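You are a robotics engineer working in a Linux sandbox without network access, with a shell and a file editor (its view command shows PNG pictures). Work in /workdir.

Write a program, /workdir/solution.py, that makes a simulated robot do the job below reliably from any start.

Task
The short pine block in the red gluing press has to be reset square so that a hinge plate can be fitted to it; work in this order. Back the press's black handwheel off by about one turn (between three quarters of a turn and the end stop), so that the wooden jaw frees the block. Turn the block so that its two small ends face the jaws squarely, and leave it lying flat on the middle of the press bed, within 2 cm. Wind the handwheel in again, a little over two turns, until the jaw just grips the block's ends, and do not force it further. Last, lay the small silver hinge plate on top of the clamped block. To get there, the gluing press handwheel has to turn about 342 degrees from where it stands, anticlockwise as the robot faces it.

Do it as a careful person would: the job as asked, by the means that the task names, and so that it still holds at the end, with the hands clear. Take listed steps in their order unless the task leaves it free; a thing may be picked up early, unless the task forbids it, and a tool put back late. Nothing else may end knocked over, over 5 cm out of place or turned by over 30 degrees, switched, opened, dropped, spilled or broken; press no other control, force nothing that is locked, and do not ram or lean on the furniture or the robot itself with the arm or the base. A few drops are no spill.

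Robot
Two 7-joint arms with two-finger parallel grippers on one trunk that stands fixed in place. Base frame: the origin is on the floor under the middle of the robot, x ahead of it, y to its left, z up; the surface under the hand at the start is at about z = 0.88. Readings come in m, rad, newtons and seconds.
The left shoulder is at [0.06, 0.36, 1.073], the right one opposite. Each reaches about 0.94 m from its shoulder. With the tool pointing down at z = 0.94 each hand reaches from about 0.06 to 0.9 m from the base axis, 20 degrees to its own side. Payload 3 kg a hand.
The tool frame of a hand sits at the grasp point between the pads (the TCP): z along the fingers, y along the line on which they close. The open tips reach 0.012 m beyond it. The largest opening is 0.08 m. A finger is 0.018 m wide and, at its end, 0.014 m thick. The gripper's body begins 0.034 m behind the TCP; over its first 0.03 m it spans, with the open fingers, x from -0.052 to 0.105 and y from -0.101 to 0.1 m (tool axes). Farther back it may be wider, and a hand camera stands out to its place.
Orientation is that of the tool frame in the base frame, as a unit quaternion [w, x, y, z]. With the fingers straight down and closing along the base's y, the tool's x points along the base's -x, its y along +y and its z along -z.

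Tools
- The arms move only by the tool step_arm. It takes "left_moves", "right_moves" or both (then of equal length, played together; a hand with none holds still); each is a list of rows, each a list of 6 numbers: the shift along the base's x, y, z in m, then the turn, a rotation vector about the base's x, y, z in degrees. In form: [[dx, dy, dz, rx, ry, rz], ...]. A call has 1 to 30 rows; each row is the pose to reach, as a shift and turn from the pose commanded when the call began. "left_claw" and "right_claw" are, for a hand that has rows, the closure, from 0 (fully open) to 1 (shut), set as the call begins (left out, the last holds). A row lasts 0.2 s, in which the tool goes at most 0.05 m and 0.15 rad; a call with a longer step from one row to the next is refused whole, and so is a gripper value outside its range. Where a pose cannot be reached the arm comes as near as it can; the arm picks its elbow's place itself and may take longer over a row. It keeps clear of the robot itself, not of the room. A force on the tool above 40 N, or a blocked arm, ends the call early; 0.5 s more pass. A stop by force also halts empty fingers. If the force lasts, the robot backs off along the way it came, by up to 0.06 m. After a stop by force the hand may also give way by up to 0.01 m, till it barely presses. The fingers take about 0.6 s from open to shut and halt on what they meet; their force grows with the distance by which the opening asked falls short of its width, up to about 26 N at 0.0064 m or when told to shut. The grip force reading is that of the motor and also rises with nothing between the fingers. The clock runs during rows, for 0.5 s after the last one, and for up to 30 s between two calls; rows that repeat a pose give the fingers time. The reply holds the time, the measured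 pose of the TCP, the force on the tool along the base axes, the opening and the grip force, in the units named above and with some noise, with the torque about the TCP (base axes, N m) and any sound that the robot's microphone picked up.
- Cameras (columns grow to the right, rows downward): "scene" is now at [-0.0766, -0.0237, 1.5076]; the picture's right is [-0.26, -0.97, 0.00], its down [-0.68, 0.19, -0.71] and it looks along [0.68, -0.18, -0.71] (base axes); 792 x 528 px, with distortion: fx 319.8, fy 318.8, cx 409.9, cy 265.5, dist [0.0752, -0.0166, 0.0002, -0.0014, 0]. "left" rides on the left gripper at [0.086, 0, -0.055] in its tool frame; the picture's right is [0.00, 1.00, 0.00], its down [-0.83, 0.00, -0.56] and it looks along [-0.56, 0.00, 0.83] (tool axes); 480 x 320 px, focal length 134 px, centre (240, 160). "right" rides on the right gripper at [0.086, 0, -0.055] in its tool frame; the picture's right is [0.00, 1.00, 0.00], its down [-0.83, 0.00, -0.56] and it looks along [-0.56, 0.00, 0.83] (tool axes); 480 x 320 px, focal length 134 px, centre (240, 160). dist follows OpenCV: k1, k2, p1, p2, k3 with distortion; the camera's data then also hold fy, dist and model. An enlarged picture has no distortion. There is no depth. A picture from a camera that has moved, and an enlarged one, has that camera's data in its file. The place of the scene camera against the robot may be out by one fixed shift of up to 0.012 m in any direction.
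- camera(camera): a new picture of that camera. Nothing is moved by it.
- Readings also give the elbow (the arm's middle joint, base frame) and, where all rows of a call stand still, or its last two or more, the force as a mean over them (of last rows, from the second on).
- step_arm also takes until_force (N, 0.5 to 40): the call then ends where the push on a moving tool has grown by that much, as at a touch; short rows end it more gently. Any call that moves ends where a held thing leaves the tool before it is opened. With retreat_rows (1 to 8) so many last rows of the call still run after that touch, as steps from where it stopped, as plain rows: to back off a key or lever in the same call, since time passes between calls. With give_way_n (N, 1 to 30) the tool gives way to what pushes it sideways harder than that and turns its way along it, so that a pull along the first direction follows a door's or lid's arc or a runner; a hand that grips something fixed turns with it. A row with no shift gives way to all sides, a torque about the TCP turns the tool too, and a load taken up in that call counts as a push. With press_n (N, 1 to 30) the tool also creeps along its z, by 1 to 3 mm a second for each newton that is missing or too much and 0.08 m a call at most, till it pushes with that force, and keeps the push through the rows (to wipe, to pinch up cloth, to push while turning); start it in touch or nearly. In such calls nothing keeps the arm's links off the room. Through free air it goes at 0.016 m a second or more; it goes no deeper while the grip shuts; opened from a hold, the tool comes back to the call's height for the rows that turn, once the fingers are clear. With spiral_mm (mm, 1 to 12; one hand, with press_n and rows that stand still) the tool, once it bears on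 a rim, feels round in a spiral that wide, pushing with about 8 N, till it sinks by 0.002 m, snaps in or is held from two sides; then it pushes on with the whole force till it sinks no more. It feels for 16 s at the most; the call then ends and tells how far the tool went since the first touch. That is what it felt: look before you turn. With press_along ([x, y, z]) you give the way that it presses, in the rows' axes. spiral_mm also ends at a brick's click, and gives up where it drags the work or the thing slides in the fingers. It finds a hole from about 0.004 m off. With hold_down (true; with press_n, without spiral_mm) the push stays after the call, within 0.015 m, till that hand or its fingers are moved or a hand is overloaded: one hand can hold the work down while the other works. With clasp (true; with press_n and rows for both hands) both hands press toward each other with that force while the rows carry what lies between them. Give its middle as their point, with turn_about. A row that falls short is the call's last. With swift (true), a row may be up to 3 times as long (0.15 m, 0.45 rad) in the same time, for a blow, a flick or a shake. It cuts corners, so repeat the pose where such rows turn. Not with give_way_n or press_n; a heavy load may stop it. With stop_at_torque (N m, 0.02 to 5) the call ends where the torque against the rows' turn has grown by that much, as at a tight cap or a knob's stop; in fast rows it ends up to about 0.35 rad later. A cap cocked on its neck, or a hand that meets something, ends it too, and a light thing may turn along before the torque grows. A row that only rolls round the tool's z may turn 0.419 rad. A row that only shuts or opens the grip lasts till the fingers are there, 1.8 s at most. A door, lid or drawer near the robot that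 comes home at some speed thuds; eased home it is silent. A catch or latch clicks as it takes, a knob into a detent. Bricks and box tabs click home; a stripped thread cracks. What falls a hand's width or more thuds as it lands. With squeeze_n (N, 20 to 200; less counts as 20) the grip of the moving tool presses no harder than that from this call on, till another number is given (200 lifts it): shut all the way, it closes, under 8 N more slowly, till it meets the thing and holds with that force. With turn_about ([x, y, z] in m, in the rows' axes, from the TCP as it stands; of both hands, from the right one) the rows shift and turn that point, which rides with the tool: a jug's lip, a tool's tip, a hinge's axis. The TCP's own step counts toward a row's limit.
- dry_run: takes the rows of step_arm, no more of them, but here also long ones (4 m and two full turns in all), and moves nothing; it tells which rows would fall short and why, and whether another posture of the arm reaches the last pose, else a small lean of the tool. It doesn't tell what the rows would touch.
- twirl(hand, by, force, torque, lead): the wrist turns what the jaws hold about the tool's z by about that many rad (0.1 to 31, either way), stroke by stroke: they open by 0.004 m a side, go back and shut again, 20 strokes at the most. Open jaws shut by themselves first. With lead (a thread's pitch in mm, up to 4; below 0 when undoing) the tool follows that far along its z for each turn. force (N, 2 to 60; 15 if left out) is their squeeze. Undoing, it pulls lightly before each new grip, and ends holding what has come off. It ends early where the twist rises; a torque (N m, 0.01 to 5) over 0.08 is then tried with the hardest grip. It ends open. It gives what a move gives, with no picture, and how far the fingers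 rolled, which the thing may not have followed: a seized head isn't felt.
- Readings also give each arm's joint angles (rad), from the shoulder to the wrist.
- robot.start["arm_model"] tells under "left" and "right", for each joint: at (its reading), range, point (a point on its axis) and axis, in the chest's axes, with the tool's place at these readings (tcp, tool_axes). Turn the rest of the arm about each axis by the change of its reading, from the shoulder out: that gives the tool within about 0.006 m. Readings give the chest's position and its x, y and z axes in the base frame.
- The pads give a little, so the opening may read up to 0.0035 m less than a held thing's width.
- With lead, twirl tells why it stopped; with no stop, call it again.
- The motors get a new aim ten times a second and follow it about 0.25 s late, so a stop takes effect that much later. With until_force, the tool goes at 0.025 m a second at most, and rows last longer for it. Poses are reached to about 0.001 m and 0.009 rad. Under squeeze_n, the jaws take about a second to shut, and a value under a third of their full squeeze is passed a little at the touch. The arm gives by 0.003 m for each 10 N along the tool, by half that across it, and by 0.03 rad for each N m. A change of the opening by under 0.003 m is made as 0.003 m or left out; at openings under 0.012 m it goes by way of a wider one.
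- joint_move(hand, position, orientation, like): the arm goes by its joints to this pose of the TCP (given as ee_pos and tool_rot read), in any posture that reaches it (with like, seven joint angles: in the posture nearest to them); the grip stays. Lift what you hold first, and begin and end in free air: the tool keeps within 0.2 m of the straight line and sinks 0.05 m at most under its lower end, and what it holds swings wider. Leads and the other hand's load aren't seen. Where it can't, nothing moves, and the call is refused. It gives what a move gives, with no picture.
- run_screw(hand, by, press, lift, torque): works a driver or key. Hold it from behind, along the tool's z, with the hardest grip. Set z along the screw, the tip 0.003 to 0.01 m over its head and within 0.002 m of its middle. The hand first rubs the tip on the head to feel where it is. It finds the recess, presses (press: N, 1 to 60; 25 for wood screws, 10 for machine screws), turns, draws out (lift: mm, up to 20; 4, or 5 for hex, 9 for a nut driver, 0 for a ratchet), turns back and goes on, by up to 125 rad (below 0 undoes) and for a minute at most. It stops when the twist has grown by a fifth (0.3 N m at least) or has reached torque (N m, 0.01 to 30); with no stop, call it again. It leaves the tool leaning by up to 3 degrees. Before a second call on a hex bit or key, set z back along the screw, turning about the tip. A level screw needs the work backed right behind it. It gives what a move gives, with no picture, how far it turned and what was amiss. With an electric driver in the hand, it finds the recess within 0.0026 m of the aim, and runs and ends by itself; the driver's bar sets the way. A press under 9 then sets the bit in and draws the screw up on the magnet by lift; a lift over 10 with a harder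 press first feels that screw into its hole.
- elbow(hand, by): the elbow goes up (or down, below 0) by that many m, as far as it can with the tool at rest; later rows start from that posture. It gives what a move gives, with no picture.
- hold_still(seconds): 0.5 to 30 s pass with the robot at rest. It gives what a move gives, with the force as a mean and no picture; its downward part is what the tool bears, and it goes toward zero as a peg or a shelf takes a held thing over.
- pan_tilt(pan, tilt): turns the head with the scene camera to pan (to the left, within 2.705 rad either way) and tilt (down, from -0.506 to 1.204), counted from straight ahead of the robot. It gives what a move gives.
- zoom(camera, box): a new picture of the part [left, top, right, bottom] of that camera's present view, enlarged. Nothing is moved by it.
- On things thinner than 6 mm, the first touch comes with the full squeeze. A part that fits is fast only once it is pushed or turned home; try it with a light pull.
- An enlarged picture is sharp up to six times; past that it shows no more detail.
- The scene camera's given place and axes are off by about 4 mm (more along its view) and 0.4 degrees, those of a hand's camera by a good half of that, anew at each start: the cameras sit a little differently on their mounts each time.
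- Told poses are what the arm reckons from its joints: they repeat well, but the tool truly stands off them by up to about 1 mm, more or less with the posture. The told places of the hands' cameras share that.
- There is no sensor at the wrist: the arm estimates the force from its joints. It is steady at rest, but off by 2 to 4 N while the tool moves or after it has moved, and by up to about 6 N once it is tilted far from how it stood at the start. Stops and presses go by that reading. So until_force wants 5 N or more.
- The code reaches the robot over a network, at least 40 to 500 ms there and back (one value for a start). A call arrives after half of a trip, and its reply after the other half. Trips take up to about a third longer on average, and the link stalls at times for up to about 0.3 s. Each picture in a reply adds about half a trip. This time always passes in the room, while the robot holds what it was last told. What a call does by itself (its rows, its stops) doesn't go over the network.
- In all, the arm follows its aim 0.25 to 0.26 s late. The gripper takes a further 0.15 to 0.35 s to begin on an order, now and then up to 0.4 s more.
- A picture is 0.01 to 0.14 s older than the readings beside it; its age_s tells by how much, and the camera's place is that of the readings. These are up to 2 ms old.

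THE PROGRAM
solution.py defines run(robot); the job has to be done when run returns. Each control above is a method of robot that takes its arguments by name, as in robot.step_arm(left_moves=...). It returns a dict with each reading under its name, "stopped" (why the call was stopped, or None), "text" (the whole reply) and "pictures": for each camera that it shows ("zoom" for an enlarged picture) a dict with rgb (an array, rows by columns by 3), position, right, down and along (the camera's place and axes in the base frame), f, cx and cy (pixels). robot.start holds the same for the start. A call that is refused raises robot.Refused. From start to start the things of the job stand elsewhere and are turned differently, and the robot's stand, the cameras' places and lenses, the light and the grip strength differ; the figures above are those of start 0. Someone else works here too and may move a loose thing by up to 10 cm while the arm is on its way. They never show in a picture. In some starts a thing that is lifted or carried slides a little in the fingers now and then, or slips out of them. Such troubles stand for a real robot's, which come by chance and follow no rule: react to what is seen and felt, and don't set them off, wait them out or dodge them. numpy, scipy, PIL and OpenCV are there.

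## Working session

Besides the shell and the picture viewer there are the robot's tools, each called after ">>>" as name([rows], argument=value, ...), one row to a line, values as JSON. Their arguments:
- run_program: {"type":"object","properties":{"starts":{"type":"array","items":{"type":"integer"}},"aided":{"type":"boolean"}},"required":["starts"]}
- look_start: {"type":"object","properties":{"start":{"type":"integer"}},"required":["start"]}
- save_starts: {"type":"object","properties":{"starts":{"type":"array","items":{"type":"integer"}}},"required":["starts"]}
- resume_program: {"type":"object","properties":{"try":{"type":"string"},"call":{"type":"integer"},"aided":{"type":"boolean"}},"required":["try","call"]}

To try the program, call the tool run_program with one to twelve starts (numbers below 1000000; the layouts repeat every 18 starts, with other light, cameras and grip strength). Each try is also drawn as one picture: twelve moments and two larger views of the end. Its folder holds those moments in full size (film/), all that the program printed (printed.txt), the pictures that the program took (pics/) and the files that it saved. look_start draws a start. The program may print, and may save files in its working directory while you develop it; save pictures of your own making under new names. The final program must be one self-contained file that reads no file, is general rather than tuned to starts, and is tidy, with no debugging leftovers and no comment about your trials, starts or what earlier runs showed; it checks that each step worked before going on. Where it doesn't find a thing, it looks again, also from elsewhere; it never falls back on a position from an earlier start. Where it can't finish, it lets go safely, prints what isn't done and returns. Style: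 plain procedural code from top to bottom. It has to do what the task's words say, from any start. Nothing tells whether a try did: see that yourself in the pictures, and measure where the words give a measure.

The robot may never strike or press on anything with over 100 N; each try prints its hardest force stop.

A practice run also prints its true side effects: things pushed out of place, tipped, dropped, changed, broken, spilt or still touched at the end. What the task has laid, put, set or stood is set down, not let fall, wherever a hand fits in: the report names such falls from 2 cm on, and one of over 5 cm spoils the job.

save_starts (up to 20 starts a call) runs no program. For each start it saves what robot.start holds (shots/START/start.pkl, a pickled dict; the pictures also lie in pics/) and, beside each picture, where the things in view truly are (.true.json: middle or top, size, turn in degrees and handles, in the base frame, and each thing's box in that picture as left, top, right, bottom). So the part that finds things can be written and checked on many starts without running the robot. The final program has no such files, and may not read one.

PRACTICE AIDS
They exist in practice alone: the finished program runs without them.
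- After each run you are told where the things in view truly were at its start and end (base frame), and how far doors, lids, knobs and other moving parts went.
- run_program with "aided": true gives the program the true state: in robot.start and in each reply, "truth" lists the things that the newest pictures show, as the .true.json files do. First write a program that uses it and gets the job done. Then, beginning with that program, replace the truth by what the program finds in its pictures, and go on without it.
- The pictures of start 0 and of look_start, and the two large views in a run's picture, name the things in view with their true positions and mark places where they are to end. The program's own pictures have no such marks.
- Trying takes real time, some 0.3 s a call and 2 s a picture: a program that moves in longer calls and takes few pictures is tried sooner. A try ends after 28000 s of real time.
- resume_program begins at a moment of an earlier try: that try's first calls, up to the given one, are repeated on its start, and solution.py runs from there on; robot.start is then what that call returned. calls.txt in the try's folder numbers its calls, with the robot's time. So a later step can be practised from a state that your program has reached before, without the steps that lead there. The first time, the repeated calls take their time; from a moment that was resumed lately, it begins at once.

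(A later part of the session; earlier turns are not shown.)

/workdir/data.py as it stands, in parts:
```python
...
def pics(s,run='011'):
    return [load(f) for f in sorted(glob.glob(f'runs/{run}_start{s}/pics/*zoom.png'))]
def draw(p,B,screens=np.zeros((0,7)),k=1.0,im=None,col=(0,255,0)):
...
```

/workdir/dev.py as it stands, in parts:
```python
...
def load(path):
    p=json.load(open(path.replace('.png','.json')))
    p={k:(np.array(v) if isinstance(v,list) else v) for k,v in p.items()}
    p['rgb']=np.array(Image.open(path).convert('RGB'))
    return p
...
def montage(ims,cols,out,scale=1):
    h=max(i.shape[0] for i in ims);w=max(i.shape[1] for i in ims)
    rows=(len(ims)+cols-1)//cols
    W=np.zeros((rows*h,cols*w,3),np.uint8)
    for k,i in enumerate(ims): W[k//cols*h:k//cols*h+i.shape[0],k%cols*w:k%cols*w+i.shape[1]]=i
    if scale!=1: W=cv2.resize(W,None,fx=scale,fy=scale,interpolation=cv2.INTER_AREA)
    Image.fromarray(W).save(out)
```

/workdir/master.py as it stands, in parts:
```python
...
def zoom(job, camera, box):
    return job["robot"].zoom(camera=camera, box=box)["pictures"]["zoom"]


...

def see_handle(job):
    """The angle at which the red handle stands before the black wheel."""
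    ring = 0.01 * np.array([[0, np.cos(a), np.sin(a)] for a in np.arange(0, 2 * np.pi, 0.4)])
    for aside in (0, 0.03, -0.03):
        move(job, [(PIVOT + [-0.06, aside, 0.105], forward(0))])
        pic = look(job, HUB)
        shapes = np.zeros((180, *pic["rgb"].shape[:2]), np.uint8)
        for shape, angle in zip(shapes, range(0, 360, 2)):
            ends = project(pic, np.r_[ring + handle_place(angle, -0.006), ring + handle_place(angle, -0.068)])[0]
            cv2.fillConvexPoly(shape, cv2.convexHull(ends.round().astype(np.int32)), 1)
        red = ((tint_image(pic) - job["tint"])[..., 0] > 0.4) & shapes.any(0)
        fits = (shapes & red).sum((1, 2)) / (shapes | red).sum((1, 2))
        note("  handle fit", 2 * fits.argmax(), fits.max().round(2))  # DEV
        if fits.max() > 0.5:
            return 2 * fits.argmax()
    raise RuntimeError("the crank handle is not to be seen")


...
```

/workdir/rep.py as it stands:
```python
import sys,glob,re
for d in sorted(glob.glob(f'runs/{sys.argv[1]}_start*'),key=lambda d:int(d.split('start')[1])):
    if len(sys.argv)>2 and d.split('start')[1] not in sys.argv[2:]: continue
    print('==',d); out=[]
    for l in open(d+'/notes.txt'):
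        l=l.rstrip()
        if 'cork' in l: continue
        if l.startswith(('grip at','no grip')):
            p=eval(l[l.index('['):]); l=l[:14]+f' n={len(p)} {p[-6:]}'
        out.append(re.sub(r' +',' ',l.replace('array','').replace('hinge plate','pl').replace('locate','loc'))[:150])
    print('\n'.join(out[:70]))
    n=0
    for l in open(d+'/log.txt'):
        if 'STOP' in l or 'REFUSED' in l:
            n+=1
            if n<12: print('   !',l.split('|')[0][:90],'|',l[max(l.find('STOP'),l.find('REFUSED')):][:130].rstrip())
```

>>> run_program(starts=[4,6,7,11,13,16])

```text
start 4: the program ran to its end; ended at 437 s after 209 calls; force stops 0; side effects: none; picture: runs/018_start4/film.png
truly, at the start (base frame, m): gluing press handwheel middle [0.228, -0.057, 0.952], turned to 432.0 degrees (shut 0.0, open 1080.0); pine offcut middle [0.518, -0.005, 0.916], turned 26.0 degrees; gluing press bed top [0.513, -0.05, 0.9], turned -90.0 degrees; hinge plate middle [0.424, 0.081, 0.885], turned -118.0 degrees; compressor switch middle [0.698, 0.1, 1.08], turned to -7.0 degrees (shut -7.0, open 7.0); front right screw middle [0.42, 0.289, 0.982], turned to 0.0 degrees (shut 0.0, open 1800.0); compressor regulator middle [0.69, 0.055, 1.13], turned to -0.0 degrees (shut 0.0, open 180.0); compressor drain valve middle [0.665, 0.203, 0.935], turned to -0.0 degrees (shut 0.0, open 90.0); cork sanding block middle [0.405, 0.2, 0.896], turned 8.0 degrees; thin packers drawer middle [0.795, 0.219, 1.226], slid to 0.0 (shut 0.0, open 0.13); compressor relief pull middle [0.662, -0.02, 1.01], slid to -0.0 (shut 0.0, open 0.008); thick packers drawer middle [0.795, 0.083, 1.226], slid to -0.0 (shut 0.0, open 0.13); brown plugs drawer middle [0.795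, 0.219, 1.307], slid to 0.0 (shut 0.0, open 0.13); coach screws drawer middle [0.795, 0.083, 1.307], slid to 0.0 (shut 0.0, open 0.13); odd fixings drawer middle [0.795, -0.053, 1.226], slid to 0.0 (shut 0.0, open 0.13); gluing press jaw middle [0.453, -0.05, 0.922], slid to 0.012 (shut 0.0, open 0.03)
truly, at the end (base frame, m): gluing press handwheel middle [0.228, -0.048, 0.943], turned to 912.3 degrees (shut 0.0, open 1080.0); pine offcut middle [0.525, -0.051, 0.916], turned 0.0 degrees; gluing press bed top [0.513, -0.05, 0.9], turned -90.0 degrees; hinge plate middle [0.523, -0.052, 0.937], turned -80.0 degrees; front right screw middle [0.42, 0.289, 0.982], turned to 0.0 degrees (shut 0.0, open 1800.0); cork sanding block middle [0.405, 0.2, 0.896], turned 8.0 degrees; air clamp ram middle [0.4, -0.74, 0.968], slid to -0.0 (shut 0.0, open 0.045); compressor regulator middle [0.69, 0.055, 1.13], turned to -0.0 degrees (shut 0.0, open 180.0); compressor switch middle [0.698, 0.1, 1.08], turned to -7.0 degrees (shut -7.0, open 7.0); gluing press jaw middle [0.466, -0.05, 0.922], slid to 0.0253 (shut 0.0, open 0.03); glue brush middle [0.358, -0.512, 0.887], turned 80.0 degrees; air clamp valve middle [0.397, -0.835, 0.943], turned to 0.0 degrees (shut 0.0, open 90.0); glue pot switch middle [0.546, -0.468, 0.906], turned to -7.0 degrees (shut -7.0, open 7.0); compressor drain valve middle [0.665, 0.203, 0.935], turned to -0.0 degrees (shut 0.0, open 90.0); front left screw middle [0.42, 0.551, 0.982], turned to 0.0 degrees (shut 0.0, open 1800.0); compressor relief pull middle [0.662, -0.02, 1.01], slid to -0.0 (shut 0.0, open 0.008)
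truly, parts that move: gluing press handwheel turns from 0 (shut) to 1080 (open) degrees: 432 at the start, 102.2 to 912.3 on the way, 912.3 at the end; compressor switch turns from -7 (shut) to 7 (open) degrees: -7 at the start, -7 to -7 on the way, -7 at the end; front right screw turns from 0 (shut) to 1800 (open) degrees: 0 at the start, 0 to 0 on the way, 0 at the end; compressor regulator turns from 0 (shut) to 180 (open) degrees: -0 at the start, -0 to -0 on the way, -0 at the end; compressor drain valve turns from 0 (shut) to 90 (open) degrees: -0 at the start, -0 to -0 on the way, -0 at the end; thin packers drawer slides from 0 (shut) to 130 (open) mm: 0 at the start, 0 to 0 on the way, 0 at the end; compressor relief pull slides from 0 (shut) to 8 (open) mm: -0 at the start, -0 to -0 on the way, -0 at the end; thick packers drawer slides from 0 (shut) to 130 (open) mm: -0 at the start, -0 to -0 on the way, -0 at the end
Done: the block is clamped square, with the hinge plate on it.

start 6: the program ran to its end; ended at 472 s after 212 calls; force stops 0; side effects: none; picture: runs/018_start6/film.png
truly, at the start (base frame, m): gluing press handwheel middle [0.278, -0.107, 0.952], turned to 432.0 degrees (shut 0.0, open 1080.0); pine offcut middle [0.568, -0.055, 0.916], turned 26.0 degrees; gluing press bed top [0.563, -0.1, 0.9], turned -90.0 degrees; hinge plate middle [0.461, -0.208, 0.885], turned -70.0 degrees; cork sanding block middle [0.39, 0.032, 0.896], turned 8.0 degrees; gluing press jaw middle [0.503, -0.1, 0.922], slid to 0.012 (shut 0.0, open 0.03); glue brush middle [0.408, -0.562, 0.887], turned 80.0 degrees; glue pot switch middle [0.596, -0.518, 0.906], turned to -7.0 degrees (shut -7.0, open 7.0); compressor regulator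 middle [0.74, 0.005, 1.13], turned to -0.0 degrees (shut 0.0, open 180.0); compressor switch middle [0.748, 0.05, 1.08], turned to -7.0 degrees (shut -7.0, open 7.0); compressor relief pull middle [0.712, -0.07, 1.01], slid to -0.0 (shut 0.0, open 0.008)
truly, at the end (base frame, m): gluing press handwheel middle [0.278, -0.098, 0.943], turned to 912.0 degrees (shut 0.0, open 1080.0); pine offcut middle [0.575, -0.1, 0.916], turned 0.0 degrees; gluing press bed top [0.563, -0.1, 0.9], turned -90.0 degrees; hinge plate middle [0.578, -0.098, 0.937], turned 0.0 degrees; glue brush middle [0.408, -0.562, 0.887], turned 80.0 degrees; glue pot switch middle [0.596, -0.518, 0.906], turned to -7.0 degrees (shut -7.0, open 7.0); gluing press jaw middle [0.516, -0.1, 0.922], slid to 0.0253 (shut 0.0, open 0.03); drill driver direction switch middle [0.811, 0.427, 1.116], turned to 7.0 degrees (shut -7.0, open 7.0); steel knobs drawer middle [0.845, 0.305, 1.226], slid to 0.0 (shut 0.0, open 0.13); drill driver middle [0.813, 0.415, 1.022], turned 100.0 degrees; red plugs drawer middle [0.845, 0.305, 1.307], slid to 0.0 (shut 0.0, open 0.13); compressor relief pull middle [0.712, -0.07, 1.01], slid to -0.0 (shut 0.0, open 0.008); cork sanding block middle [0.39, 0.032, 0.896], turned 8.0 degrees; compressor drain valve middle [0.715, 0.153, 0.935], turned to -0.0 degrees (shut 0.0, open 90.0)
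truly, parts that move: gluing press handwheel turns from 0 (shut) to 1080 (open) degrees: 432 at the start, 95.3 to 912 on the way, 912 at the end; gluing press jaw slides from 0 (shut) to 30 (open) mm: 12 at the start, 2.6 to 25.3 on the way, 25.3 at the end; glue pot switch turns from -7 (shut) to 7 (open) degrees: -7 at the start, -7 to -7 on the way, -7 at the end; compressor regulator turns from 0 (shut) to 180 (open) degrees: -0 at the start, -0 to -0 on the way, -0 at the end; compressor switch turns from -7 (shut) to 7 (open) degrees: -7 at the start, -7 to -7 on the way, -7 at the end; compressor relief pull slides from 0 (shut) to 8 (open) mm: -0 at the start, -0 to -0 on the way, -0 at the end; air clamp ram slides from 0 (shut) to 45 (open) mm: -0 at the start, -0 to -0 on the way, -0 at the end; air clamp valve turns from 0 (shut) to 90 (open) degrees: 0 at the start, 0 to 0 on the way, 0 at the end
Done: the block is clamped square, with the hinge plate on it.

start 7: the program ran to its end; ended at 425 s after 198 calls; force stops 0; side effects: none; picture: runs/018_start7/film.png
truly, at the start (base frame, m): gluing press handwheel middle [0.278, -0.057, 0.952], turned to 432.0 degrees (shut 0.0, open 1080.0); pine offcut middle [0.568, -0.005, 0.916], turned 26.0 degrees; gluing press bed top [0.563, -0.05, 0.9], turned -90.0 degrees; hinge plate middle [0.694, 0.151, 0.885], turned 142.0 degrees; front right screw middle [0.47, 0.289, 0.982], turned to 0.0 degrees (shut 0.0, open 1800.0); cork sanding block middle [0.503, 0.2, 0.896], turned 8.0 degrees; compressor switch middle [0.748, 0.1, 1.08], turned to -7.0 degrees (shut -7.0, open 7.0); compressor drain valve middle [0.715, 0.203, 0.935], turned to -0.0 degrees (shut 0.0, open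 90.0); compressor regulator middle [0.74, 0.055, 1.13], turned to -0.0 degrees (shut 0.0, open 180.0); thin packers drawer middle [0.845, 0.219, 1.226], slid to 0.0 (shut 0.0, open 0.13); gluing press jaw middle [0.503, -0.05, 0.922], slid to 0.012 (shut 0.0, open 0.03); compressor relief pull middle [0.712, -0.02, 1.01], slid to -0.0 (shut 0.0, open 0.008); brown plugs drawer middle [0.845, 0.219, 1.307], slid to 0.0 (shut 0.0, open 0.13); compressor fan middle [0.825, -0.046, 1.12], turned to 0.0 degrees (shut 0.0, open 360.0); thick packers drawer middle [0.845, 0.083, 1.226], slid to -0.0 (shut 0.0, open 0.13); odd fixings drawer middle [0.845, -0.053, 1.226], slid to 0.0 (shut 0.0, open 0.13)
truly, at the end (base frame, m): gluing press handwheel middle [0.278, -0.048, 0.943], turned to 913.0 degrees (shut 0.0, open 1080.0); pine offcut middle [0.575, -0.051, 0.916], turned 0.0 degrees; gluing press bed top [0.563, -0.05, 0.9], turned -90.0 degrees; hinge plate middle [0.571, -0.054, 0.937], turned 180.0 degrees; front right screw middle [0.47, 0.289, 0.982], turned to 0.0 degrees (shut 0.0, open 1800.0); cork sanding block middle [0.503, 0.2, 0.896], turned 8.0 degrees; air clamp ram middle [0.45, -0.74, 0.968], slid to -0.0 (shut 0.0, open 0.045); compressor regulator middle [0.74, 0.055, 1.13], turned to -0.0 degrees (shut 0.0, open 180.0); compressor switch middle [0.748, 0.1, 1.08], turned to -7.0 degrees (shut -7.0, open 7.0); gluing press jaw middle [0.516, -0.05, 0.922], slid to 0.0254 (shut 0.0, open 0.03); glue brush middle [0.408, -0.512, 0.887], turned 80.0 degrees; air clamp valve middle [0.447, -0.835, 0.943], turned to 0.0 degrees (shut 0.0, open 90.0); compressor drain valve middle [0.715, 0.203, 0.935], turned to -0.0 degrees (shut 0.0, open 90.0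); front left screw middle [0.47, 0.551, 0.982], turned to 0.0 degrees (shut 0.0, open 1800.0); compressor relief pull middle [0.712, -0.02, 1.01], slid to -0.0 (shut 0.0, open 0.008); glue pot switch middle [0.596, -0.468, 0.906], turned to -7.0 degrees (shut -7.0, open 7.0)
truly, parts that move: gluing press handwheel turns from 0 (shut) to 1080 (open) degrees: 432 at the start, 96 to 913 on the way, 913 at the end; front right screw turns from 0 (shut) to 1800 (open) degrees: 0 at the start, 0 to 0 on the way, 0 at the end; compressor switch turns from -7 (shut) to 7 (open) degrees: -7 at the start, -7 to -7 on the way, -7 at the end; compressor drain valve turns from 0 (shut) to 90 (open) degrees: -0 at the start, -0 to -0 on the way, -0 at the end; compressor regulator turns from 0 (shut) to 180 (open) degrees: -0 at the start, -0 to -0 on the way, -0 at the end; thin packers drawer slides from 0 (shut) to 130 (open) mm: 0 at the start, 0 to 0 on the way, 0 at the end; gluing press jaw slides from 0 (shut) to 30 (open) mm: 12 at the start, 2.7 to 25.4 on the way, 25.4 at the end; compressor relief pull slides from 0 (shut) to 8 (open) mm: -0 at the start, -0 to -0 on the way, -0 at the end
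Done: the block is clamped square, with the hinge plate on it.

start 11: the program ran to its end; ended at 434 s after 175 calls; force stops 0; side effects: none; picture: runs/018_start11/film.png
truly, at the start (base frame, m): gluing press handwheel middle [0.228, -0.057, 0.952], turned to 432.0 degrees (shut 0.0, open 1080.0); pine offcut middle [0.517, -0.105, 0.916], turned 26.0 degrees; gluing press bed top [0.513, -0.05, 0.9], turned -90.0 degrees; hinge plate middle [0.617, 0.212, 0.885], turned -126.0 degrees; glue pot switch middle [0.546, -0.468, 0.906], turned to -7.0 degrees (shut -7.0, open 7.0); compressor regulator middle [0.69, 0.055, 1.13], turned to -0.0 degrees (shut 0.0, open 180.0); compressor switch middle [0.698, 0.1, 1.08], turned to -7.0 degrees (shut -7.0, open 7.0); front right screw middle [0.42, 0.289, 0.982], turned to 0.0 degrees (shut 0.0, open 1800.0); front right screw thread middle [0.42, 0.289, 0.962], slid to 0.0 (shut 0.0, open 0.015); back right screw middle [0.54, 0.289, 0.967], turned to 1800.0 degrees (shut 0.0, open 1800.0); cork sanding block middle [0.467, 0.2, 0.896], turned 8.0 degrees; compressor relief pull middle [0.662, -0.02, 1.01], slid to -0.0 (shut 0.0, open 0.008); glue pot cord middle [0.805, -0.281, 0.916]; glue pot plug middle [0.863, -0.22, 1.059], turned -90.0 degrees; gluing press jaw middle [0.453, -0.05, 0.922], slid to 0.012 (shut 0.0, open 0.03); compressor drain valve middle [0.665, 0.203, 0.935], turned to -0.0 degrees (shut 0.0, open 90.0)
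truly, at the end (base frame, m): gluing press handwheel middle [0.228, -0.048, 0.943], turned to 913.7 degrees (shut 0.0, open 1080.0); pine offcut middle [0.525, -0.05, 0.916], turned 0.0 degrees; gluing press bed top [0.513, -0.05, 0.9], turned -90.0 degrees; hinge plate middle [0.525, -0.051, 0.937], turned -179.0 degrees; front right screw middle [0.42, 0.289, 0.982], turned to 0.0 degrees (shut 0.0, open 1800.0); cork sanding block middle [0.467, 0.2, 0.896], turned 8.0 degrees; air clamp ram middle [0.4, -0.74, 0.968], slid to -0.0 (shut 0.0, open 0.045); compressor regulator middle [0.69, 0.055, 1.13], turned to -0.0 degrees (shut 0.0, open 180.0); compressor switch middle [0.698, 0.1, 1.08], turned to -7.0 degrees (shut -7.0, open 7.0); gluing press jaw middle [0.466, -0.05, 0.922], slid to 0.0254 (shut 0.0, open 0.03); glue brush middle [0.358, -0.512, 0.887], turned 80.0 degrees; air clamp valve middle [0.397, -0.835, 0.943], turned to 0.0 degrees (shut 0.0, open 90.0); compressor drain valve middle [0.665, 0.203, 0.935], turned to -0.0 degrees (shut 0.0, open 90.0); glue pot switch middle [0.546, -0.468, 0.906], turned to -7.0 degrees (shut -7.0, open 7.0); front left screw middle [0.42, 0.551, 0.982], turned to 0.0 degrees (shut 0.0, open 1800.0); compressor relief pull middle [0.662, -0.02, 1.01], slid to -0.0 (shut 0.0, open 0.008)
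truly, parts that move: gluing press handwheel turns from 0 (shut) to 1080 (open) degrees: 432 at the start, 107.6 to 913.7 on the way, 913.7 at the end; glue pot switch turns from -7 (shut) to 7 (open) degrees: -7 at the start, -7 to -7 on the way, -7 at the end; compressor regulator turns from 0 (shut) to 180 (open) degrees: -0 at the start, -0 to -0 on the way, -0 at the end; compressor switch turns from -7 (shut) to 7 (open) degrees: -7 at the start, -7 to -7 on the way, -7 at the end; front right screw turns from 0 (shut) to 1800 (open) degrees: 0 at the start, 0 to 0 on the way, 0 at the end; front right screw thread slides from 0 (shut) to 15 (open) mm: 0 at the start, 0 to 0 on the way, 0 at the end; back right screw turns from 0 (shut) to 1800 (open) degrees: 1800 at the start, 1800 to 1800 on the way, 1800 at the end; compressor relief pull slides from 0 (shut) to 8 (open) mm: -0 at the start, -0 to -0 on the way, -0 at the end
Done: the block is clamped square, with the hinge plate on it.

start 13: the program ran to its end; ended at 443 s after 195 calls; force stops 0; side effects: none; picture: runs/018_start13/film.png
truly, at the start (base frame, m): gluing press handwheel middle [0.228, -0.107, 0.952], turned to 432.0 degrees (shut 0.0, open 1080.0); pine offcut middle [0.518, -0.055, 0.916], turned 26.0 degrees; gluing press bed top [0.513, -0.1, 0.9], turned -90.0 degrees; hinge plate middle [0.631, 0.099, 0.885], turned -128.0 degrees; compressor switch middle [0.698, 0.05, 1.08], turned to -7.0 degrees (shut -7.0, open 7.0); compressor regulator middle [0.69, 0.005, 1.13], turned to -0.0 degrees (shut 0.0, open 180.0); back right screw middle [0.54, 0.239, 0.967], turned to 1800.0 degrees (shut 0.0, open 1800.0); compressor drain valve middle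 [0.665, 0.153, 0.935], turned to -0.0 degrees (shut 0.0, open 90.0); compressor relief pull middle [0.662, -0.07, 1.01], slid to -0.0 (shut 0.0, open 0.008); thick packers drawer middle [0.795, 0.033, 1.226], slid to -0.0 (shut 0.0, open 0.13); brown plugs drawer middle [0.795, 0.169, 1.307], slid to 0.0 (shut 0.0, open 0.13); compressor fan middle [0.775, -0.096, 1.12], turned to 0.0 degrees (shut 0.0, open 360.0); coach screws drawer middle [0.795, 0.033, 1.307], slid to 0.0 (shut 0.0, open 0.13); carpenter pencil middle [0.78, 0.099, 0.884], turned 70.0 degrees; cork sanding block middle [0.372, 0.15, 0.896], turned 8.0 degrees; gluing press jaw middle [0.453, -0.1, 0.922], slid to 0.012 (shut 0.0, open 0.03)
truly, at the end (base frame, m): gluing press handwheel middle [0.228, -0.099, 0.943], turned to 910.9 degrees (shut 0.0, open 1080.0); pine offcut middle [0.525, -0.1, 0.916], turned 0.0 degrees; gluing press bed top [0.513, -0.1, 0.9], turned -90.0 degrees; hinge plate middle [0.523, -0.1, 0.937], turned -180.0 degrees; cork sanding block middle [0.372, 0.15, 0.896], turned 8.0 degrees; back right screw middle [0.54, 0.239, 0.967], turned to 1800.0 degrees (shut 0.0, open 1800.0); air clamp ram middle [0.4, -0.79, 0.968], slid to -0.0 (shut 0.0, open 0.045); compressor regulator middle [0.69, 0.005, 1.13], turned to -0.0 degrees (shut 0.0, open 180.0); compressor switch middle [0.698, 0.05, 1.08], turned to -7.0 degrees (shut -7.0, open 7.0); glue brush middle [0.358, -0.562, 0.887], turned 80.0 degrees; gluing press jaw middle [0.466, -0.1, 0.922], slid to 0.0253 (shut 0.0, open 0.03); glue pot switch middle [0.546, -0.518, 0.906], turned to -7.0 degrees (shut -7.0, open 7.0); compressor drain valve middle [0.665, 0.153, 0.935], turned to -0.0 degrees (shut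 0.0, open 90.0); compressor relief pull middle [0.662, -0.07, 1.01], slid to -0.0 (shut 0.0, open 0.008); air clamp valve middle [0.397, -0.885, 0.943], turned to 0.0 degrees (shut 0.0, open 90.0); thin packers drawer middle [0.795, 0.169, 1.226], slid to 0.0 (shut 0.0, open 0.13)
truly, parts that move: gluing press handwheel turns from 0 (shut) to 1080 (open) degrees: 432 at the start, 103.1 to 910.9 on the way, 910.9 at the end; compressor switch turns from -7 (shut) to 7 (open) degrees: -7 at the start, -7 to -7 on the way, -7 at the end; compressor regulator turns from 0 (shut) to 180 (open) degrees: -0 at the start, -0 to -0 on the way, -0 at the end; back right screw turns from 0 (shut) to 1800 (open) degrees: 1800 at the start, 1800 to 1800 on the way, 1800 at the end; compressor drain valve turns from 0 (shut) to 90 (open) degrees: -0 at the start, -0 to -0 on the way, -0 at the end; compressor relief pull slides from 0 (shut) to 8 (open) mm: -0 at the start, -0 to -0 on the way, -0 at the end; thick packers drawer slides from 0 (shut) to 130 (open) mm: -0 at the start, -0 to -0 on the way, -0 at the end; brown plugs drawer slides from 0 (shut) to 130 (open) mm: 0 at the start, 0 to 0 on the way, 0 at the end
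Done: the block is clamped square, with the hinge plate on it.

start 16: the program ran to its end; ended at 495 s after 202 calls; force stops 0; side effects: none; picture: runs/018_start16/film.png
truly, at the start (base frame, m): gluing press handwheel middle [0.328, -0.107, 0.952], turned to 432.0 degrees (shut 0.0, open 1080.0); pine offcut middle [0.618, -0.055, 0.916], turned 26.0 degrees; gluing press bed top [0.613, -0.1, 0.9], turned -90.0 degrees; hinge plate middle [0.565, 0.009, 0.885], turned 119.0 degrees; compressor regulator middle [0.79, 0.005, 1.13], turned to -0.0 degrees (shut 0.0, open 180.0); compressor switch middle [0.798, 0.05, 1.08], turned to -7.0 degrees (shut -7.0, open 7.0); front right screw middle [0.52, 0.239, 0.982], turned to 0.0 degrees (shut 0.0, open 1800.0); cork sanding block middle [0.559, 0.15, 0.896], turned 8.0 degrees; compressor drain valve middle [0.765, 0.153, 0.935], turned to -0.0 degrees (shut 0.0, open 90.0); compressor relief pull middle [0.762, -0.07, 1.01], slid to -0.0 (shut 0.0, open 0.008); thick packers drawer middle [0.895, 0.033, 1.226], slid to -0.0 (shut 0.0, open 0.13); gluing press jaw middle [0.553, -0.1, 0.922], slid to 0.012 (shut 0.0, open 0.03); coach screws drawer middle [0.895, 0.033, 1.307], slid to 0.0 (shut 0.0, open 0.13); steel knobs drawer middle [0.895, 0.305, 1.226], slid to 0.0 (shut 0.0, open 0.13); odd fixings drawer middle [0.895, -0.103, 1.226], slid to 0.0 (shut 0.0, open 0.13); carpenter pencil middle [0.88, 0.099, 0.884], turned 70.0 degrees
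truly, at the end (base frame, m): gluing press handwheel middle [0.328, -0.098, 0.943], turned to 911.9 degrees (shut 0.0, open 1080.0); pine offcut middle [0.625, -0.1, 0.916], turned 0.0 degrees; gluing press bed top [0.613, -0.1, 0.9], turned -90.0 degrees; hinge plate middle [0.626, -0.099, 0.937], turned 0.0 degrees; front right screw middle [0.52, 0.239, 0.982], turned to 0.0 degrees (shut 0.0, open 1800.0); cork sanding block middle [0.559, 0.15, 0.896], turned 8.0 degrees; air clamp ram middle [0.5, -0.79, 0.968], slid to -0.0 (shut 0.0, open 0.045); compressor regulator middle [0.79, 0.005, 1.13], turned to -0.0 degrees (shut 0.0, open 180.0); compressor switch middle [0.798, 0.05, 1.08], turned to -7.0 degrees (shut -7.0, open 7.0); glue brush middle [0.458, -0.562, 0.887], turned 80.0 degrees; gluing press jaw middle [0.566, -0.1, 0.922], slid to 0.0253 (shut 0.0, open 0.03); compressor drain valve middle [0.765, 0.153, 0.935], turned to -0.0 degrees (shut 0.0, open 90.0); compressor relief pull middle [0.762, -0.07, 1.01], slid to -0.0 (shut 0.0, open 0.008); front left screw middle [0.52, 0.501, 0.982], turned to 0.0 degrees (shut 0.0, open 1800.0); front left screw thread middle [0.52, 0.501, 0.962], slid to 0.0 (shut 0.0, open 0.015); glue pot switch middle [0.646, -0.518, 0.906], turned to -7.0 degrees (shut -7.0, open 7.0)
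truly, parts that move: gluing press handwheel turns from 0 (shut) to 1080 (open) degrees: 432 at the start, 101.7 to 911.9 on the way, 911.9 at the end; compressor regulator turns from 0 (shut) to 180 (open) degrees: -0 at the start, -0 to -0 on the way, -0 at the end; compressor switch turns from -7 (shut) to 7 (open) degrees: -7 at the start, -7 to -7 on the way, -7 at the end; front right screw turns from 0 (shut) to 1800 (open) degrees: 0 at the start, 0 to 0 on the way, 0 at the end; compressor drain valve turns from 0 (shut) to 90 (open) degrees: -0 at the start, -0 to -0 on the way, -0 at the end; compressor relief pull slides from 0 (shut) to 8 (open) mm: -0 at the start, -0 to -0 on the way, -0 at the end; thick packers drawer slides from 0 (shut) to 130 (open) mm: -0 at the start, -0 to -0 on the way, -0 at the end; gluing press jaw slides from 0 (shut) to 30 (open) mm: 12 at the start, 2.8 to 25.3 on the way, 25.3 at the end
Done: the block is clamped square, with the hinge plate on it.
```

```bash
cd /workdir && cp master.py v/sol_3.py && python rep.py 018
```

```text
== runs/018_start4
scene 0.63 [ 0.522 -0.05 0. 0. ]
site [ 0.5122 -0.0507 0.88 0.0016] [ 0.0003 0.004 -0.0029 0.0076 0.0055 -0.0043] 0.54
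 jaw 0.86 [ 0.0117 -0.0003 0. -0.0001]
 handle fit 84 0.89
 jaw 0.89 [ 0.0027 -0.0006 0. -0.0011]
 loc block [0.37, 0.88] [0.002 0.0455 0.02 0.5236]
 grip (6, ([0.0044, 0.0451, 0.0545]), ([26., 0.]), 0.064)
 loc block [0.0, 0.87] [0.0029 0.0456 0.02 0.4363]
 loc block [0.0, 0.85] [0.0033 0.0461 0.02 0.4363]
 holds 0.0432 [0.0001 0. 0.0002]
 carried True None 0.0432 [ 0. -0. 0.057]
 set down 0.0012 0.0432 [-0.2, 1.5, 1.2]
 loc block [0.4, 0.88] [-0.002 -0.0005 0.02 0. ]
 jaw 0.88 [ 0.0027 -0.0005 0. 0.0019]
 handle fit 106 0.89
grip at 919.97 n=34 [11.5, 11.1, 13.2, 13.0, 16.0, 17.9]
 jaw 0.86 [ 0.0251 -0.0003 0. -0.0025]
 loc block [0.4, 0.74] [ 0.012 -0.0005 0.02 0. ]
 loc pl [0.78, 0.03] [-0.0905 0.132 0. -2.0246]
 grip (10, ([-0.089 , 0.1342, 0.013 ]), ([-118., 0.]), 0.061)
 loc pl [0.76] [-0.0909 0.1325 0. -2.0246]
 loc pl [0.81] [-0.0905 0.1321 0. -2.0246]
 holds 0.0488 [-0.0001 0.0001 -0.0006]
 route 0.045 -180.0
 carried False stopped in row 13 (left hand): the held thing left the tool; the commanded pose is now the measured one 0.0331 [0.014 0.13 0.057]
 loc pl [0.72, 0.04, 0.01] [ 0.011 0.132 0. -2.5831]
 grip (11, ([0.0119, 0.1322, 0.013 ]), ([-64., 0.]), 0.055)
 loc pl [0.68] [ 0.0114 0.1302 0. -2.4435]
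 loc pl [0.47] [ 0.0122 0.1313 0. -2.4435]
 holds 0.0428 [-0.0003 0.0005 0.0001]
 route 0.045 0.0
 carried False stopped in row 5 (left hand): the held thing left the tool; the commanded pose is now the measured one 0.0184 [0.011 0.13 0.058]
 loc pl [0.73, 0.04, 0.01] [ 0.008 0.129 0. -2.5831]
 grip (11, ([0.0098, 0.1301, 0.013 ]), ([-65., 0.]), 0.055)
 loc pl [0.7] [ 0.0093 0.1296 0. -2.5831]
 loc pl [0.46] [ 0.0101 0.13 0. -2.4435]
 holds 0.0428 [-0.0001 0.0001 0.0001]
 route 0.045 0.0
 carried True None 0.0428 [ 0.012 -0.001 0.077]
 set down 0.0009 0.0428 [-1.6, 0.9, 2.1]
 loc pl [0.03, 0.06, 0.68] [ 0.009 -0.0014 0.052 -1.3265]
   ! 175 step_arm move<carry<lay_plate<run [0.1033, -0.134, 0.0183, -0.1205, 0.1203, -62.4243]  | STOP ['stopped in row 13 (left hand): the held thing left the tool; the commanded pose is now the measured one']
   ! 189 step_arm move<carry<lay_plate<run [-0.0025, -0.1321, 0.019, -0.0001, 0.1208, 64.3584]  | STOP ['stopped in row 5 (left hand): the held thing left the tool; the commanded pose is now the measured one']
== runs/018_start6
scene 0.57 [ 0.552 -0.095 0. 0. ]
site [ 0.5631 -0.1008 0.88 -0.0023] [-0.0018 -0.0003 -0.0017 0.0028 0.0005 0.0005] 0.6
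 jaw 0.9 [0.0125 0.0008 0. 0.0003]
 handle fit 78 0.94
 jaw 0.92 [0.0032 0.0008 0. 0.0017]
 loc block [0.36, 0.87] [0.006 0.0495 0.02 0.4363]
 grip (6, ([0.0048, 0.0459, 0.0545]), ([26., 0.]), 0.064)
 loc block [0.0, 0.87] [0.0033 0.0444 0.02 0.4363]
 loc block [0.0, 0.86] [0.0032 0.0432 0.02 0.4363]
 holds 0.0432 [ 0.0001 0.0001 -0. ]
 carried True None 0.0432 [-0. 0. 0.058]
 set down 0.0011 0.0432 [-1.0, 0.3, 1.7]
 loc block [0.38, 0.88] [-0.002 0.0015 0.02 0. ]
 jaw 0.93 [0.0032 0.0007 0. 0.002 ]
 handle fit 96 0.91
grip at 917.46 n=44 [9.3, 10.3, 9.1, 9.7, 10.5, 13.5]
 jaw 0.91 [ 0.0254 0.0004 0. -0.0077]
 loc block [0.37, 0.74] [0.012 0.0015 0.02 0. ]
 loc pl [0.16, 0.09] None
 loc pl [0.17, 0.04] None
 loc pl [0.23, 0.17, 0.01] None
 loc pl [0.75, 0.12, 0.01, 0.0] [-0.103 -0.108 0. -1.1868]
site [ 0.5647 -0.1008 0.88 -0.0039] [-0.0002 -0.0007 -0.0005 0.0072 -0.0037 0.0043] 0.6
 grip (24, ([-0.1024, -0.1085, 0.0165]), ([100., 0.]), 0.03)
 loc pl [0.78] [-0.1029 -0.1075 0. -1.1868]
 hidden look 0.94 0.76
 holds 0.015 [ 0.0006 -0.0007 -0. ]
 route 0.045 180.0
 carried True None 0.015 [0.013 0.001 0.081]
 set down 0.0009 0.015 [1.0, -0.4, 1.4]
 loc pl [0.03, 0.08, 0.79] [0.0138 0.0032 0.052 0.0698]
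== runs/018_start7
scene 0.59 [ 0.577 -0.05 0. 0. ]
site [ 0.5621 -0.0511 0.88 -0.0004] [ 0.0018 0.003 0.004 0.0112 0.0059 -0.0002] 0.56
 jaw 0.9 [ 0.012 -0.0006 0. 0.0011]
 handle fit 78 0.93
 jaw 0.88 [ 0.0025 -0.0007 0. 0.0018]
 loc block [0.38, 0.88] [0.004 0.0475 0.02 0.4363]
 grip (6, ([0.0044, 0.0446, 0.0545]), ([26., 0.]), 0.064)
 loc block [0.0, 0.88] [0.0029 0.0451 0.02 0.4363]
 loc block [0.0, 0.86] [0.0045 0.0467 0.02 0.4363]
 holds 0.0435 [ 0. 0.0005 -0.0003]
 carried True None 0.0435 [ 0. -0.001 0.058]
 set down 0.0013 0.0435 [1.3, 0.5, -0.8]
 loc block [0.37, 0.89] [ 0. -0.0005 0.02 0. ]
 jaw 0.9 [ 0.0025 -0.0006 0. 0.0036]
 handle fit 100 0.91
grip at 921.74 n=35 [10.8, 10.7, 11.4, 12.3, 13.6, 18.3]
 jaw 0.89 [ 0.0252 -0.0009 0. -0.004 ]
 loc block [0.4, 0.75] [ 0.012 -0.0025 0.02 0. ]
 loc pl [0.72, 0.03] [0.1315 0.201 0. 2.4435]
 grip (40, ([0.131 , 0.2013, 0.0154]), ([ 8., 20.]), 0.064)
 loc pl [0.79] [0.132 0.2008 0. 2.4435]
 loc pl [0.59] [0.1339 0.2004 0. 2.4435]
 holds 0.015 [ 0.0009 -0.0004 0.0045]
 route 0.045 0.0
 carried True None 0.015 [ 0.012 -0.003 0.084]
 set down 0.0012 0.015 [1.5, 0.4, 2.2]
 loc pl [0.04, 0.22, 0.77] [ 0.0031 -0.0171 0.052 -3.1416]
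 grip (8, ([ 0.0067, -0.0176, 0.065 ]), ([0., 0.]), 0.061)
 loc pl [0.0, 0.14, 0.79] [ 0.0047 -0.0171 0.052 -3.1416]
 loc pl [0.0, 0.12, 0.66] [ 0.0051 -0.0171 0.052 -3.1416]
 holds 0.049 [-0.0001 -0.0007 -0. ]
 route 0.064 0.0
 carried True None 0.049 [ 0.014 -0.003 0.077]
 set down 0.001 0.049 [2.2, -0.4, 1.8]
 loc pl [0.03, 0.06, 0.74] [ 0.0076 -0.0036 0.052 -3.1416]
== runs/018_start11
scene 0.63 [ 0.512 -0.05 0. 0. ]
site [ 0.5138 -0.0505 0.88 -0.0001] [ 0.0002 0.0033 0.0008 0.0069 0.0075 -0.0012] 0.58
 jaw 0.88 [ 0.0112 -0.0001 0. 0.0028]
 handle fit 90 0.87
 jaw 0.88 [ 0.0021 -0.0002 0. 0.0038]
 loc block [0.43, 0.72] [ 0.004 -0.0565 0.02 0.4363]
 grip (0, ([ 0.0034, -0.0551, 0.0545]), ([25., 0.]), 0.064)
 loc block [0.0, 0.86] [ 0.0019 -0.0545 0.02 0.4363]
 loc block [0.0, 0.87] [ 0.003 -0.0537 0.02 0.4363]
 holds 0.0434 [-0. 0. -0.0006]
 carried True None 0.0434 [-0. -0.001 0.057]
 set down 0.0014 0.0434 [-0.4, 1.7, 1.6]
 loc block [0.36, 0.87] [-0.004 -0.0005 0.02 0. ]
 jaw 0.89 [ 0.0018 -0.0003 0. 0.0035]
 handle fit 112 0.83
grip at 920.96 n=20 [6.5, 7.8, 6.6, 6.8, 10.2, 17.7]
 jaw 0.87 [ 0.0242 -0.0007 0. -0.0058]
 loc block [0.39, 0.76] [ 0.012 -0.0005 0.02 0. ]
 loc pl [0.69, 0.03] [ 0.1045 0.2625 0. -2.1642]
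 grip (61, ([0.096 , 0.2517, 0.0194]), ([49., 30.]), 0.028)
 loc pl [0.37] None
 grip (62, ([0.096 , 0.2517, 0.0194]), ([-131., -30.]), 0.028)
 loc pl [0.71, 0.02] [ 0.1045 0.264 0. -2.1642]
 grip (62, ([0.0964, 0.2518, 0.0194]), ([-131., -30.]), 0.028)
 loc pl [0.83] [ 0.1026 0.2611 0. -2.1642]
 loc pl [0.83] [ 0.102 0.2607 0. -2.1642]
 holds 0.0147 [0.0002 0.0004 0.0007]
 route 0.045 -180.0
 carried True None 0.0147 [-0.003 -0.001 0.084]
 set down 0.0009 0.0147 [0.5, 1.8, 1.5]
 loc pl [0.02, 0.05, 0.78] [ 0.0114 -0.0003 0.052 -3.1416]
== runs/018_start13
scene 0.58 [ 0.532 -0.105 0. 0. ]
site [ 0.5123 -0.0995 0.88 0.0033] [-0.0007 0.0006 0. 0.0078 0.0038 -0.0035] 0.51
 jaw 0.87 [ 0.0119 -0.0005 0. -0.0005]
 handle fit 84 0.9
 jaw 0.87 [ 0.0028 -0.0007 0. 0.0008]
 loc block [0.34, 0.88] [0.004 0.0475 0.02 0.4363]
 grip (6, ([0.0043, 0.0446, 0.0545]), ([26., 0.]), 0.064)
 loc block [0.0, 0.87] [0.0028 0.0451 0.02 0.4363]
 loc block [0.0, 0.85] [0.0036 0.0463 0.02 0.4363]
 holds 0.0432 [-0.0005 0.0002 0.0004]
 carried True None 0.0432 [ 0.001 -0. 0.058]
 set down 0.0012 0.0432 [0.0, 3.2, 2.8]
 loc block [0.36, 0.88] [-0.004 0.0015 0.02 0. ]
 jaw 0.87 [ 0.0026 -0.0006 0. 0.0009]
 handle fit 106 0.88
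grip at 916.55 n=32 [8.8, 7.9, 9.7, 10.5, 11.4, 13.7]
 jaw 0.86 [ 0.0252 -0.0008 0. -0.0054]
 loc block [0.39, 0.79] [ 0.012 -0.0005 0.02 0. ]
 loc pl [0.73, 0.03] [ 0.118 0.201 0. -2.1642]
 grip (30, ([0.1185, 0.2 , 0.0144]), ([ 2., 10.]), 0.062)
 loc pl [0.79] [ 0.118 0.1995 0. -2.3038]
 loc pl [0.69] [ 0.1187 0.1983 0. -2.3038]
 holds 0.0416 [-0.0006 -0.0006 -0.0001]
 route 0.045 0.0
 carried True None 0.0416 [ 0.01 -0.001 0.078]
 set down 0.0039 0.0147 [2.2, -1.3, 10.8]
 loc pl [0.02, 0.06, 0.75] [-0.012 -0.0008 0.052 -3.1416]
 grip (8, ([-0.0082, -0.0012, 0.065 ]), ([1., 0.]), 0.061)
 loc pl [0.0, 0.0, 0.74] [-0.0105 -0.0008 0.052 -3.1416]
 loc pl [0.0, 0.0, 0.67] [-0.009 -0.0008 0.052 -3.1416]
 holds 0.0488 [0.0003 0.0005 0.0006]
 route 0.064 0.0
 carried True None 0.0488 [ 0.015 -0. 0.077]
 set down 0.0006 0.0488 [-0.1, 0.6, 1.5]
 loc pl [0.02, 0.06, 0.76] [ 0.009 0.0007 0.052 -3.1416]
   ! 174 step_arm move<feel_to<set_down<carry [0.0, 0.0, -0.0131, 0.0, 0.0, 0.0]  | STOP ["stopped in row 3 (left hand): the force on the tool changed by as much as was asked; the commanded pose now lies on the row
   ! 190 step_arm move<feel_to<set_down<carry [0.0, 0.0, -0.0128, 0.0, 0.0, 0.0]  | STOP ["stopped in row 3 (left hand): the force on the tool changed by as much as was asked; the commanded pose now lies on the row
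== runs/018_start16
scene 0.55 [ 0.607 -0.11 0. 0. ]
site [ 0.6144 -0.0995 0.88 0.0031] [-0.0039 0.0024 0.0009 0.0028 0.0038 0.0046] 0.61
 jaw 0.89 [ 0.0113 -0.0007 0. 0.0002]
 handle fit 86 0.9
 jaw 0.91 [ 0.002 -0.0007 0. 0.0008]
 loc block [0.36, 0.87] [0.002 0.0475 0.02 0.4363]
 grip (6, ([0.0037, 0.0448, 0.0545]), ([26., 0.]), 0.064)
 loc block [0.0, 0.87] [0.0022 0.0453 0.02 0.4363]
 loc block [0.0, 0.86] [0.0051 0.0466 0.02 0.4363]
 holds 0.0435 [-0.0002 0.0004 0.001 ]
 carried True None 0.0435 [0. 0. 0.059]
 set down 0.0011 0.0435 [0.0, -0.2, 3.5]
 loc block [0.37, 0.88] [-0.004 0.0015 0.02 0. ]
 jaw 0.92 [ 0.0019 -0.0006 0. -0.0001]
 handle fit 106 0.88
grip at 918.82 n=23 [4.6, 5.3, 5.1, 5.3, 7.7, 10.2]
 jaw 0.88 [ 0.0247 -0.001 0. -0.0067]
 loc block [0.41, 0.76] [0.012 0.0015 0.02 0. ]
 loc pl [0.77, 0.03] [-0.0485 0.1095 0. 2.0246]
 grip (33, ([-0.0556, 0.1216, 0.0165]), ([-57., 0.]), 0.028)
 loc pl [0.57] [-0.0495 0.1087 0. 2.0246]
 loc pl [0.31] None
 grip (38, ([-0.049 , 0.1092, 0.0179]), ([-77., 10.]), 0.033)
 loc pl [0.8, 0.11, 0.01] [-0.0505 0.1095 0. 2.0246]
 grip (38, ([-0.0499, 0.11 , 0.0179]), ([-77., 10.]), 0.033)
 loc pl [0.57] [-0.0489 0.1095 0. 2.0246]
 loc pl [0.37] None
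 grip (40, ([-0.0485, 0.1074, 0.0144]), ([-97., 10.]), 0.063)
 loc pl [0.79, 0.11, 0.01] [-0.0505 0.1095 0. 2.0246]
 grip (40, ([-0.0484, 0.1074, 0.0144]), ([-97., 10.]), 0.063)
 loc pl [0.71] [-0.0488 0.108 0. 2.0246]
 loc pl [0.57] [-0.0504 0.1087 0. 2.0246]
 holds 0.015 [ 0.0009 -0.0002 0.0037]
 route 0.045 -180.0
 carried False stopped in row 5 (left hand): the held thing left the tool; the commanded pose is now the measured one 0.0 [-0.047 0.113 0.06 ]
 loc pl [0.82, 0.08, 0.01] [-0.052 0.1125 0. 1.3265]
 grip (20, ([-0.0523, 0.1101, 0.0144]), ([-101., 10.]), 0.061)
 loc pl [0.73] [-0.0522 0.111 0. 1.3265]
 loc pl [0.61] [-0.0521 0.1104 0. 1.3265]
 holds 0.049 [ 0.0002 0.0005 -0.0001]
 route 0.045 -180.0
 carried True None 0.049 [0.008 0.001 0.078]
 set down 0.0012 0.049 [-0.5, 0.1, 2.8]
 loc pl [0.03, 0.06, 0.77] [ 0.0115 0.0015 0.052 -0.0698]
   ! 182 step_arm move<carry<lay_plate<run [0.0009, 0.0079, 0.045, -0.0738, 0.2538, -0.1275]  | STOP ['stopped in row 5 (left hand): the held thing left the tool; the commanded pose is now the measured one']
```

```bash
cd /workdir && python - <<'E'
from dev import *
ims=[]
for s in (4,6,7,11,13,16):
    d=f'runs/018_start{s}'
    fs=sorted(glob.glob(d+'/pics/*zoom.png'))
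    zs=[l for l in open(d+'/log.txt') if l.split()[1]=='zoom']
    for f,l in zip(fs,zs):
        if 'see_handle' in l:
            im=cv2.resize(load(f)['rgb'],(480,320));cv2.putText(im,f'{s} '+f.split('/')[-1][:3],(5,20),0,.7,(255,255,0),2);ims.append(im)
montage(ims,4,'v/a.png',.8)
E
```

```text
(no output)
```

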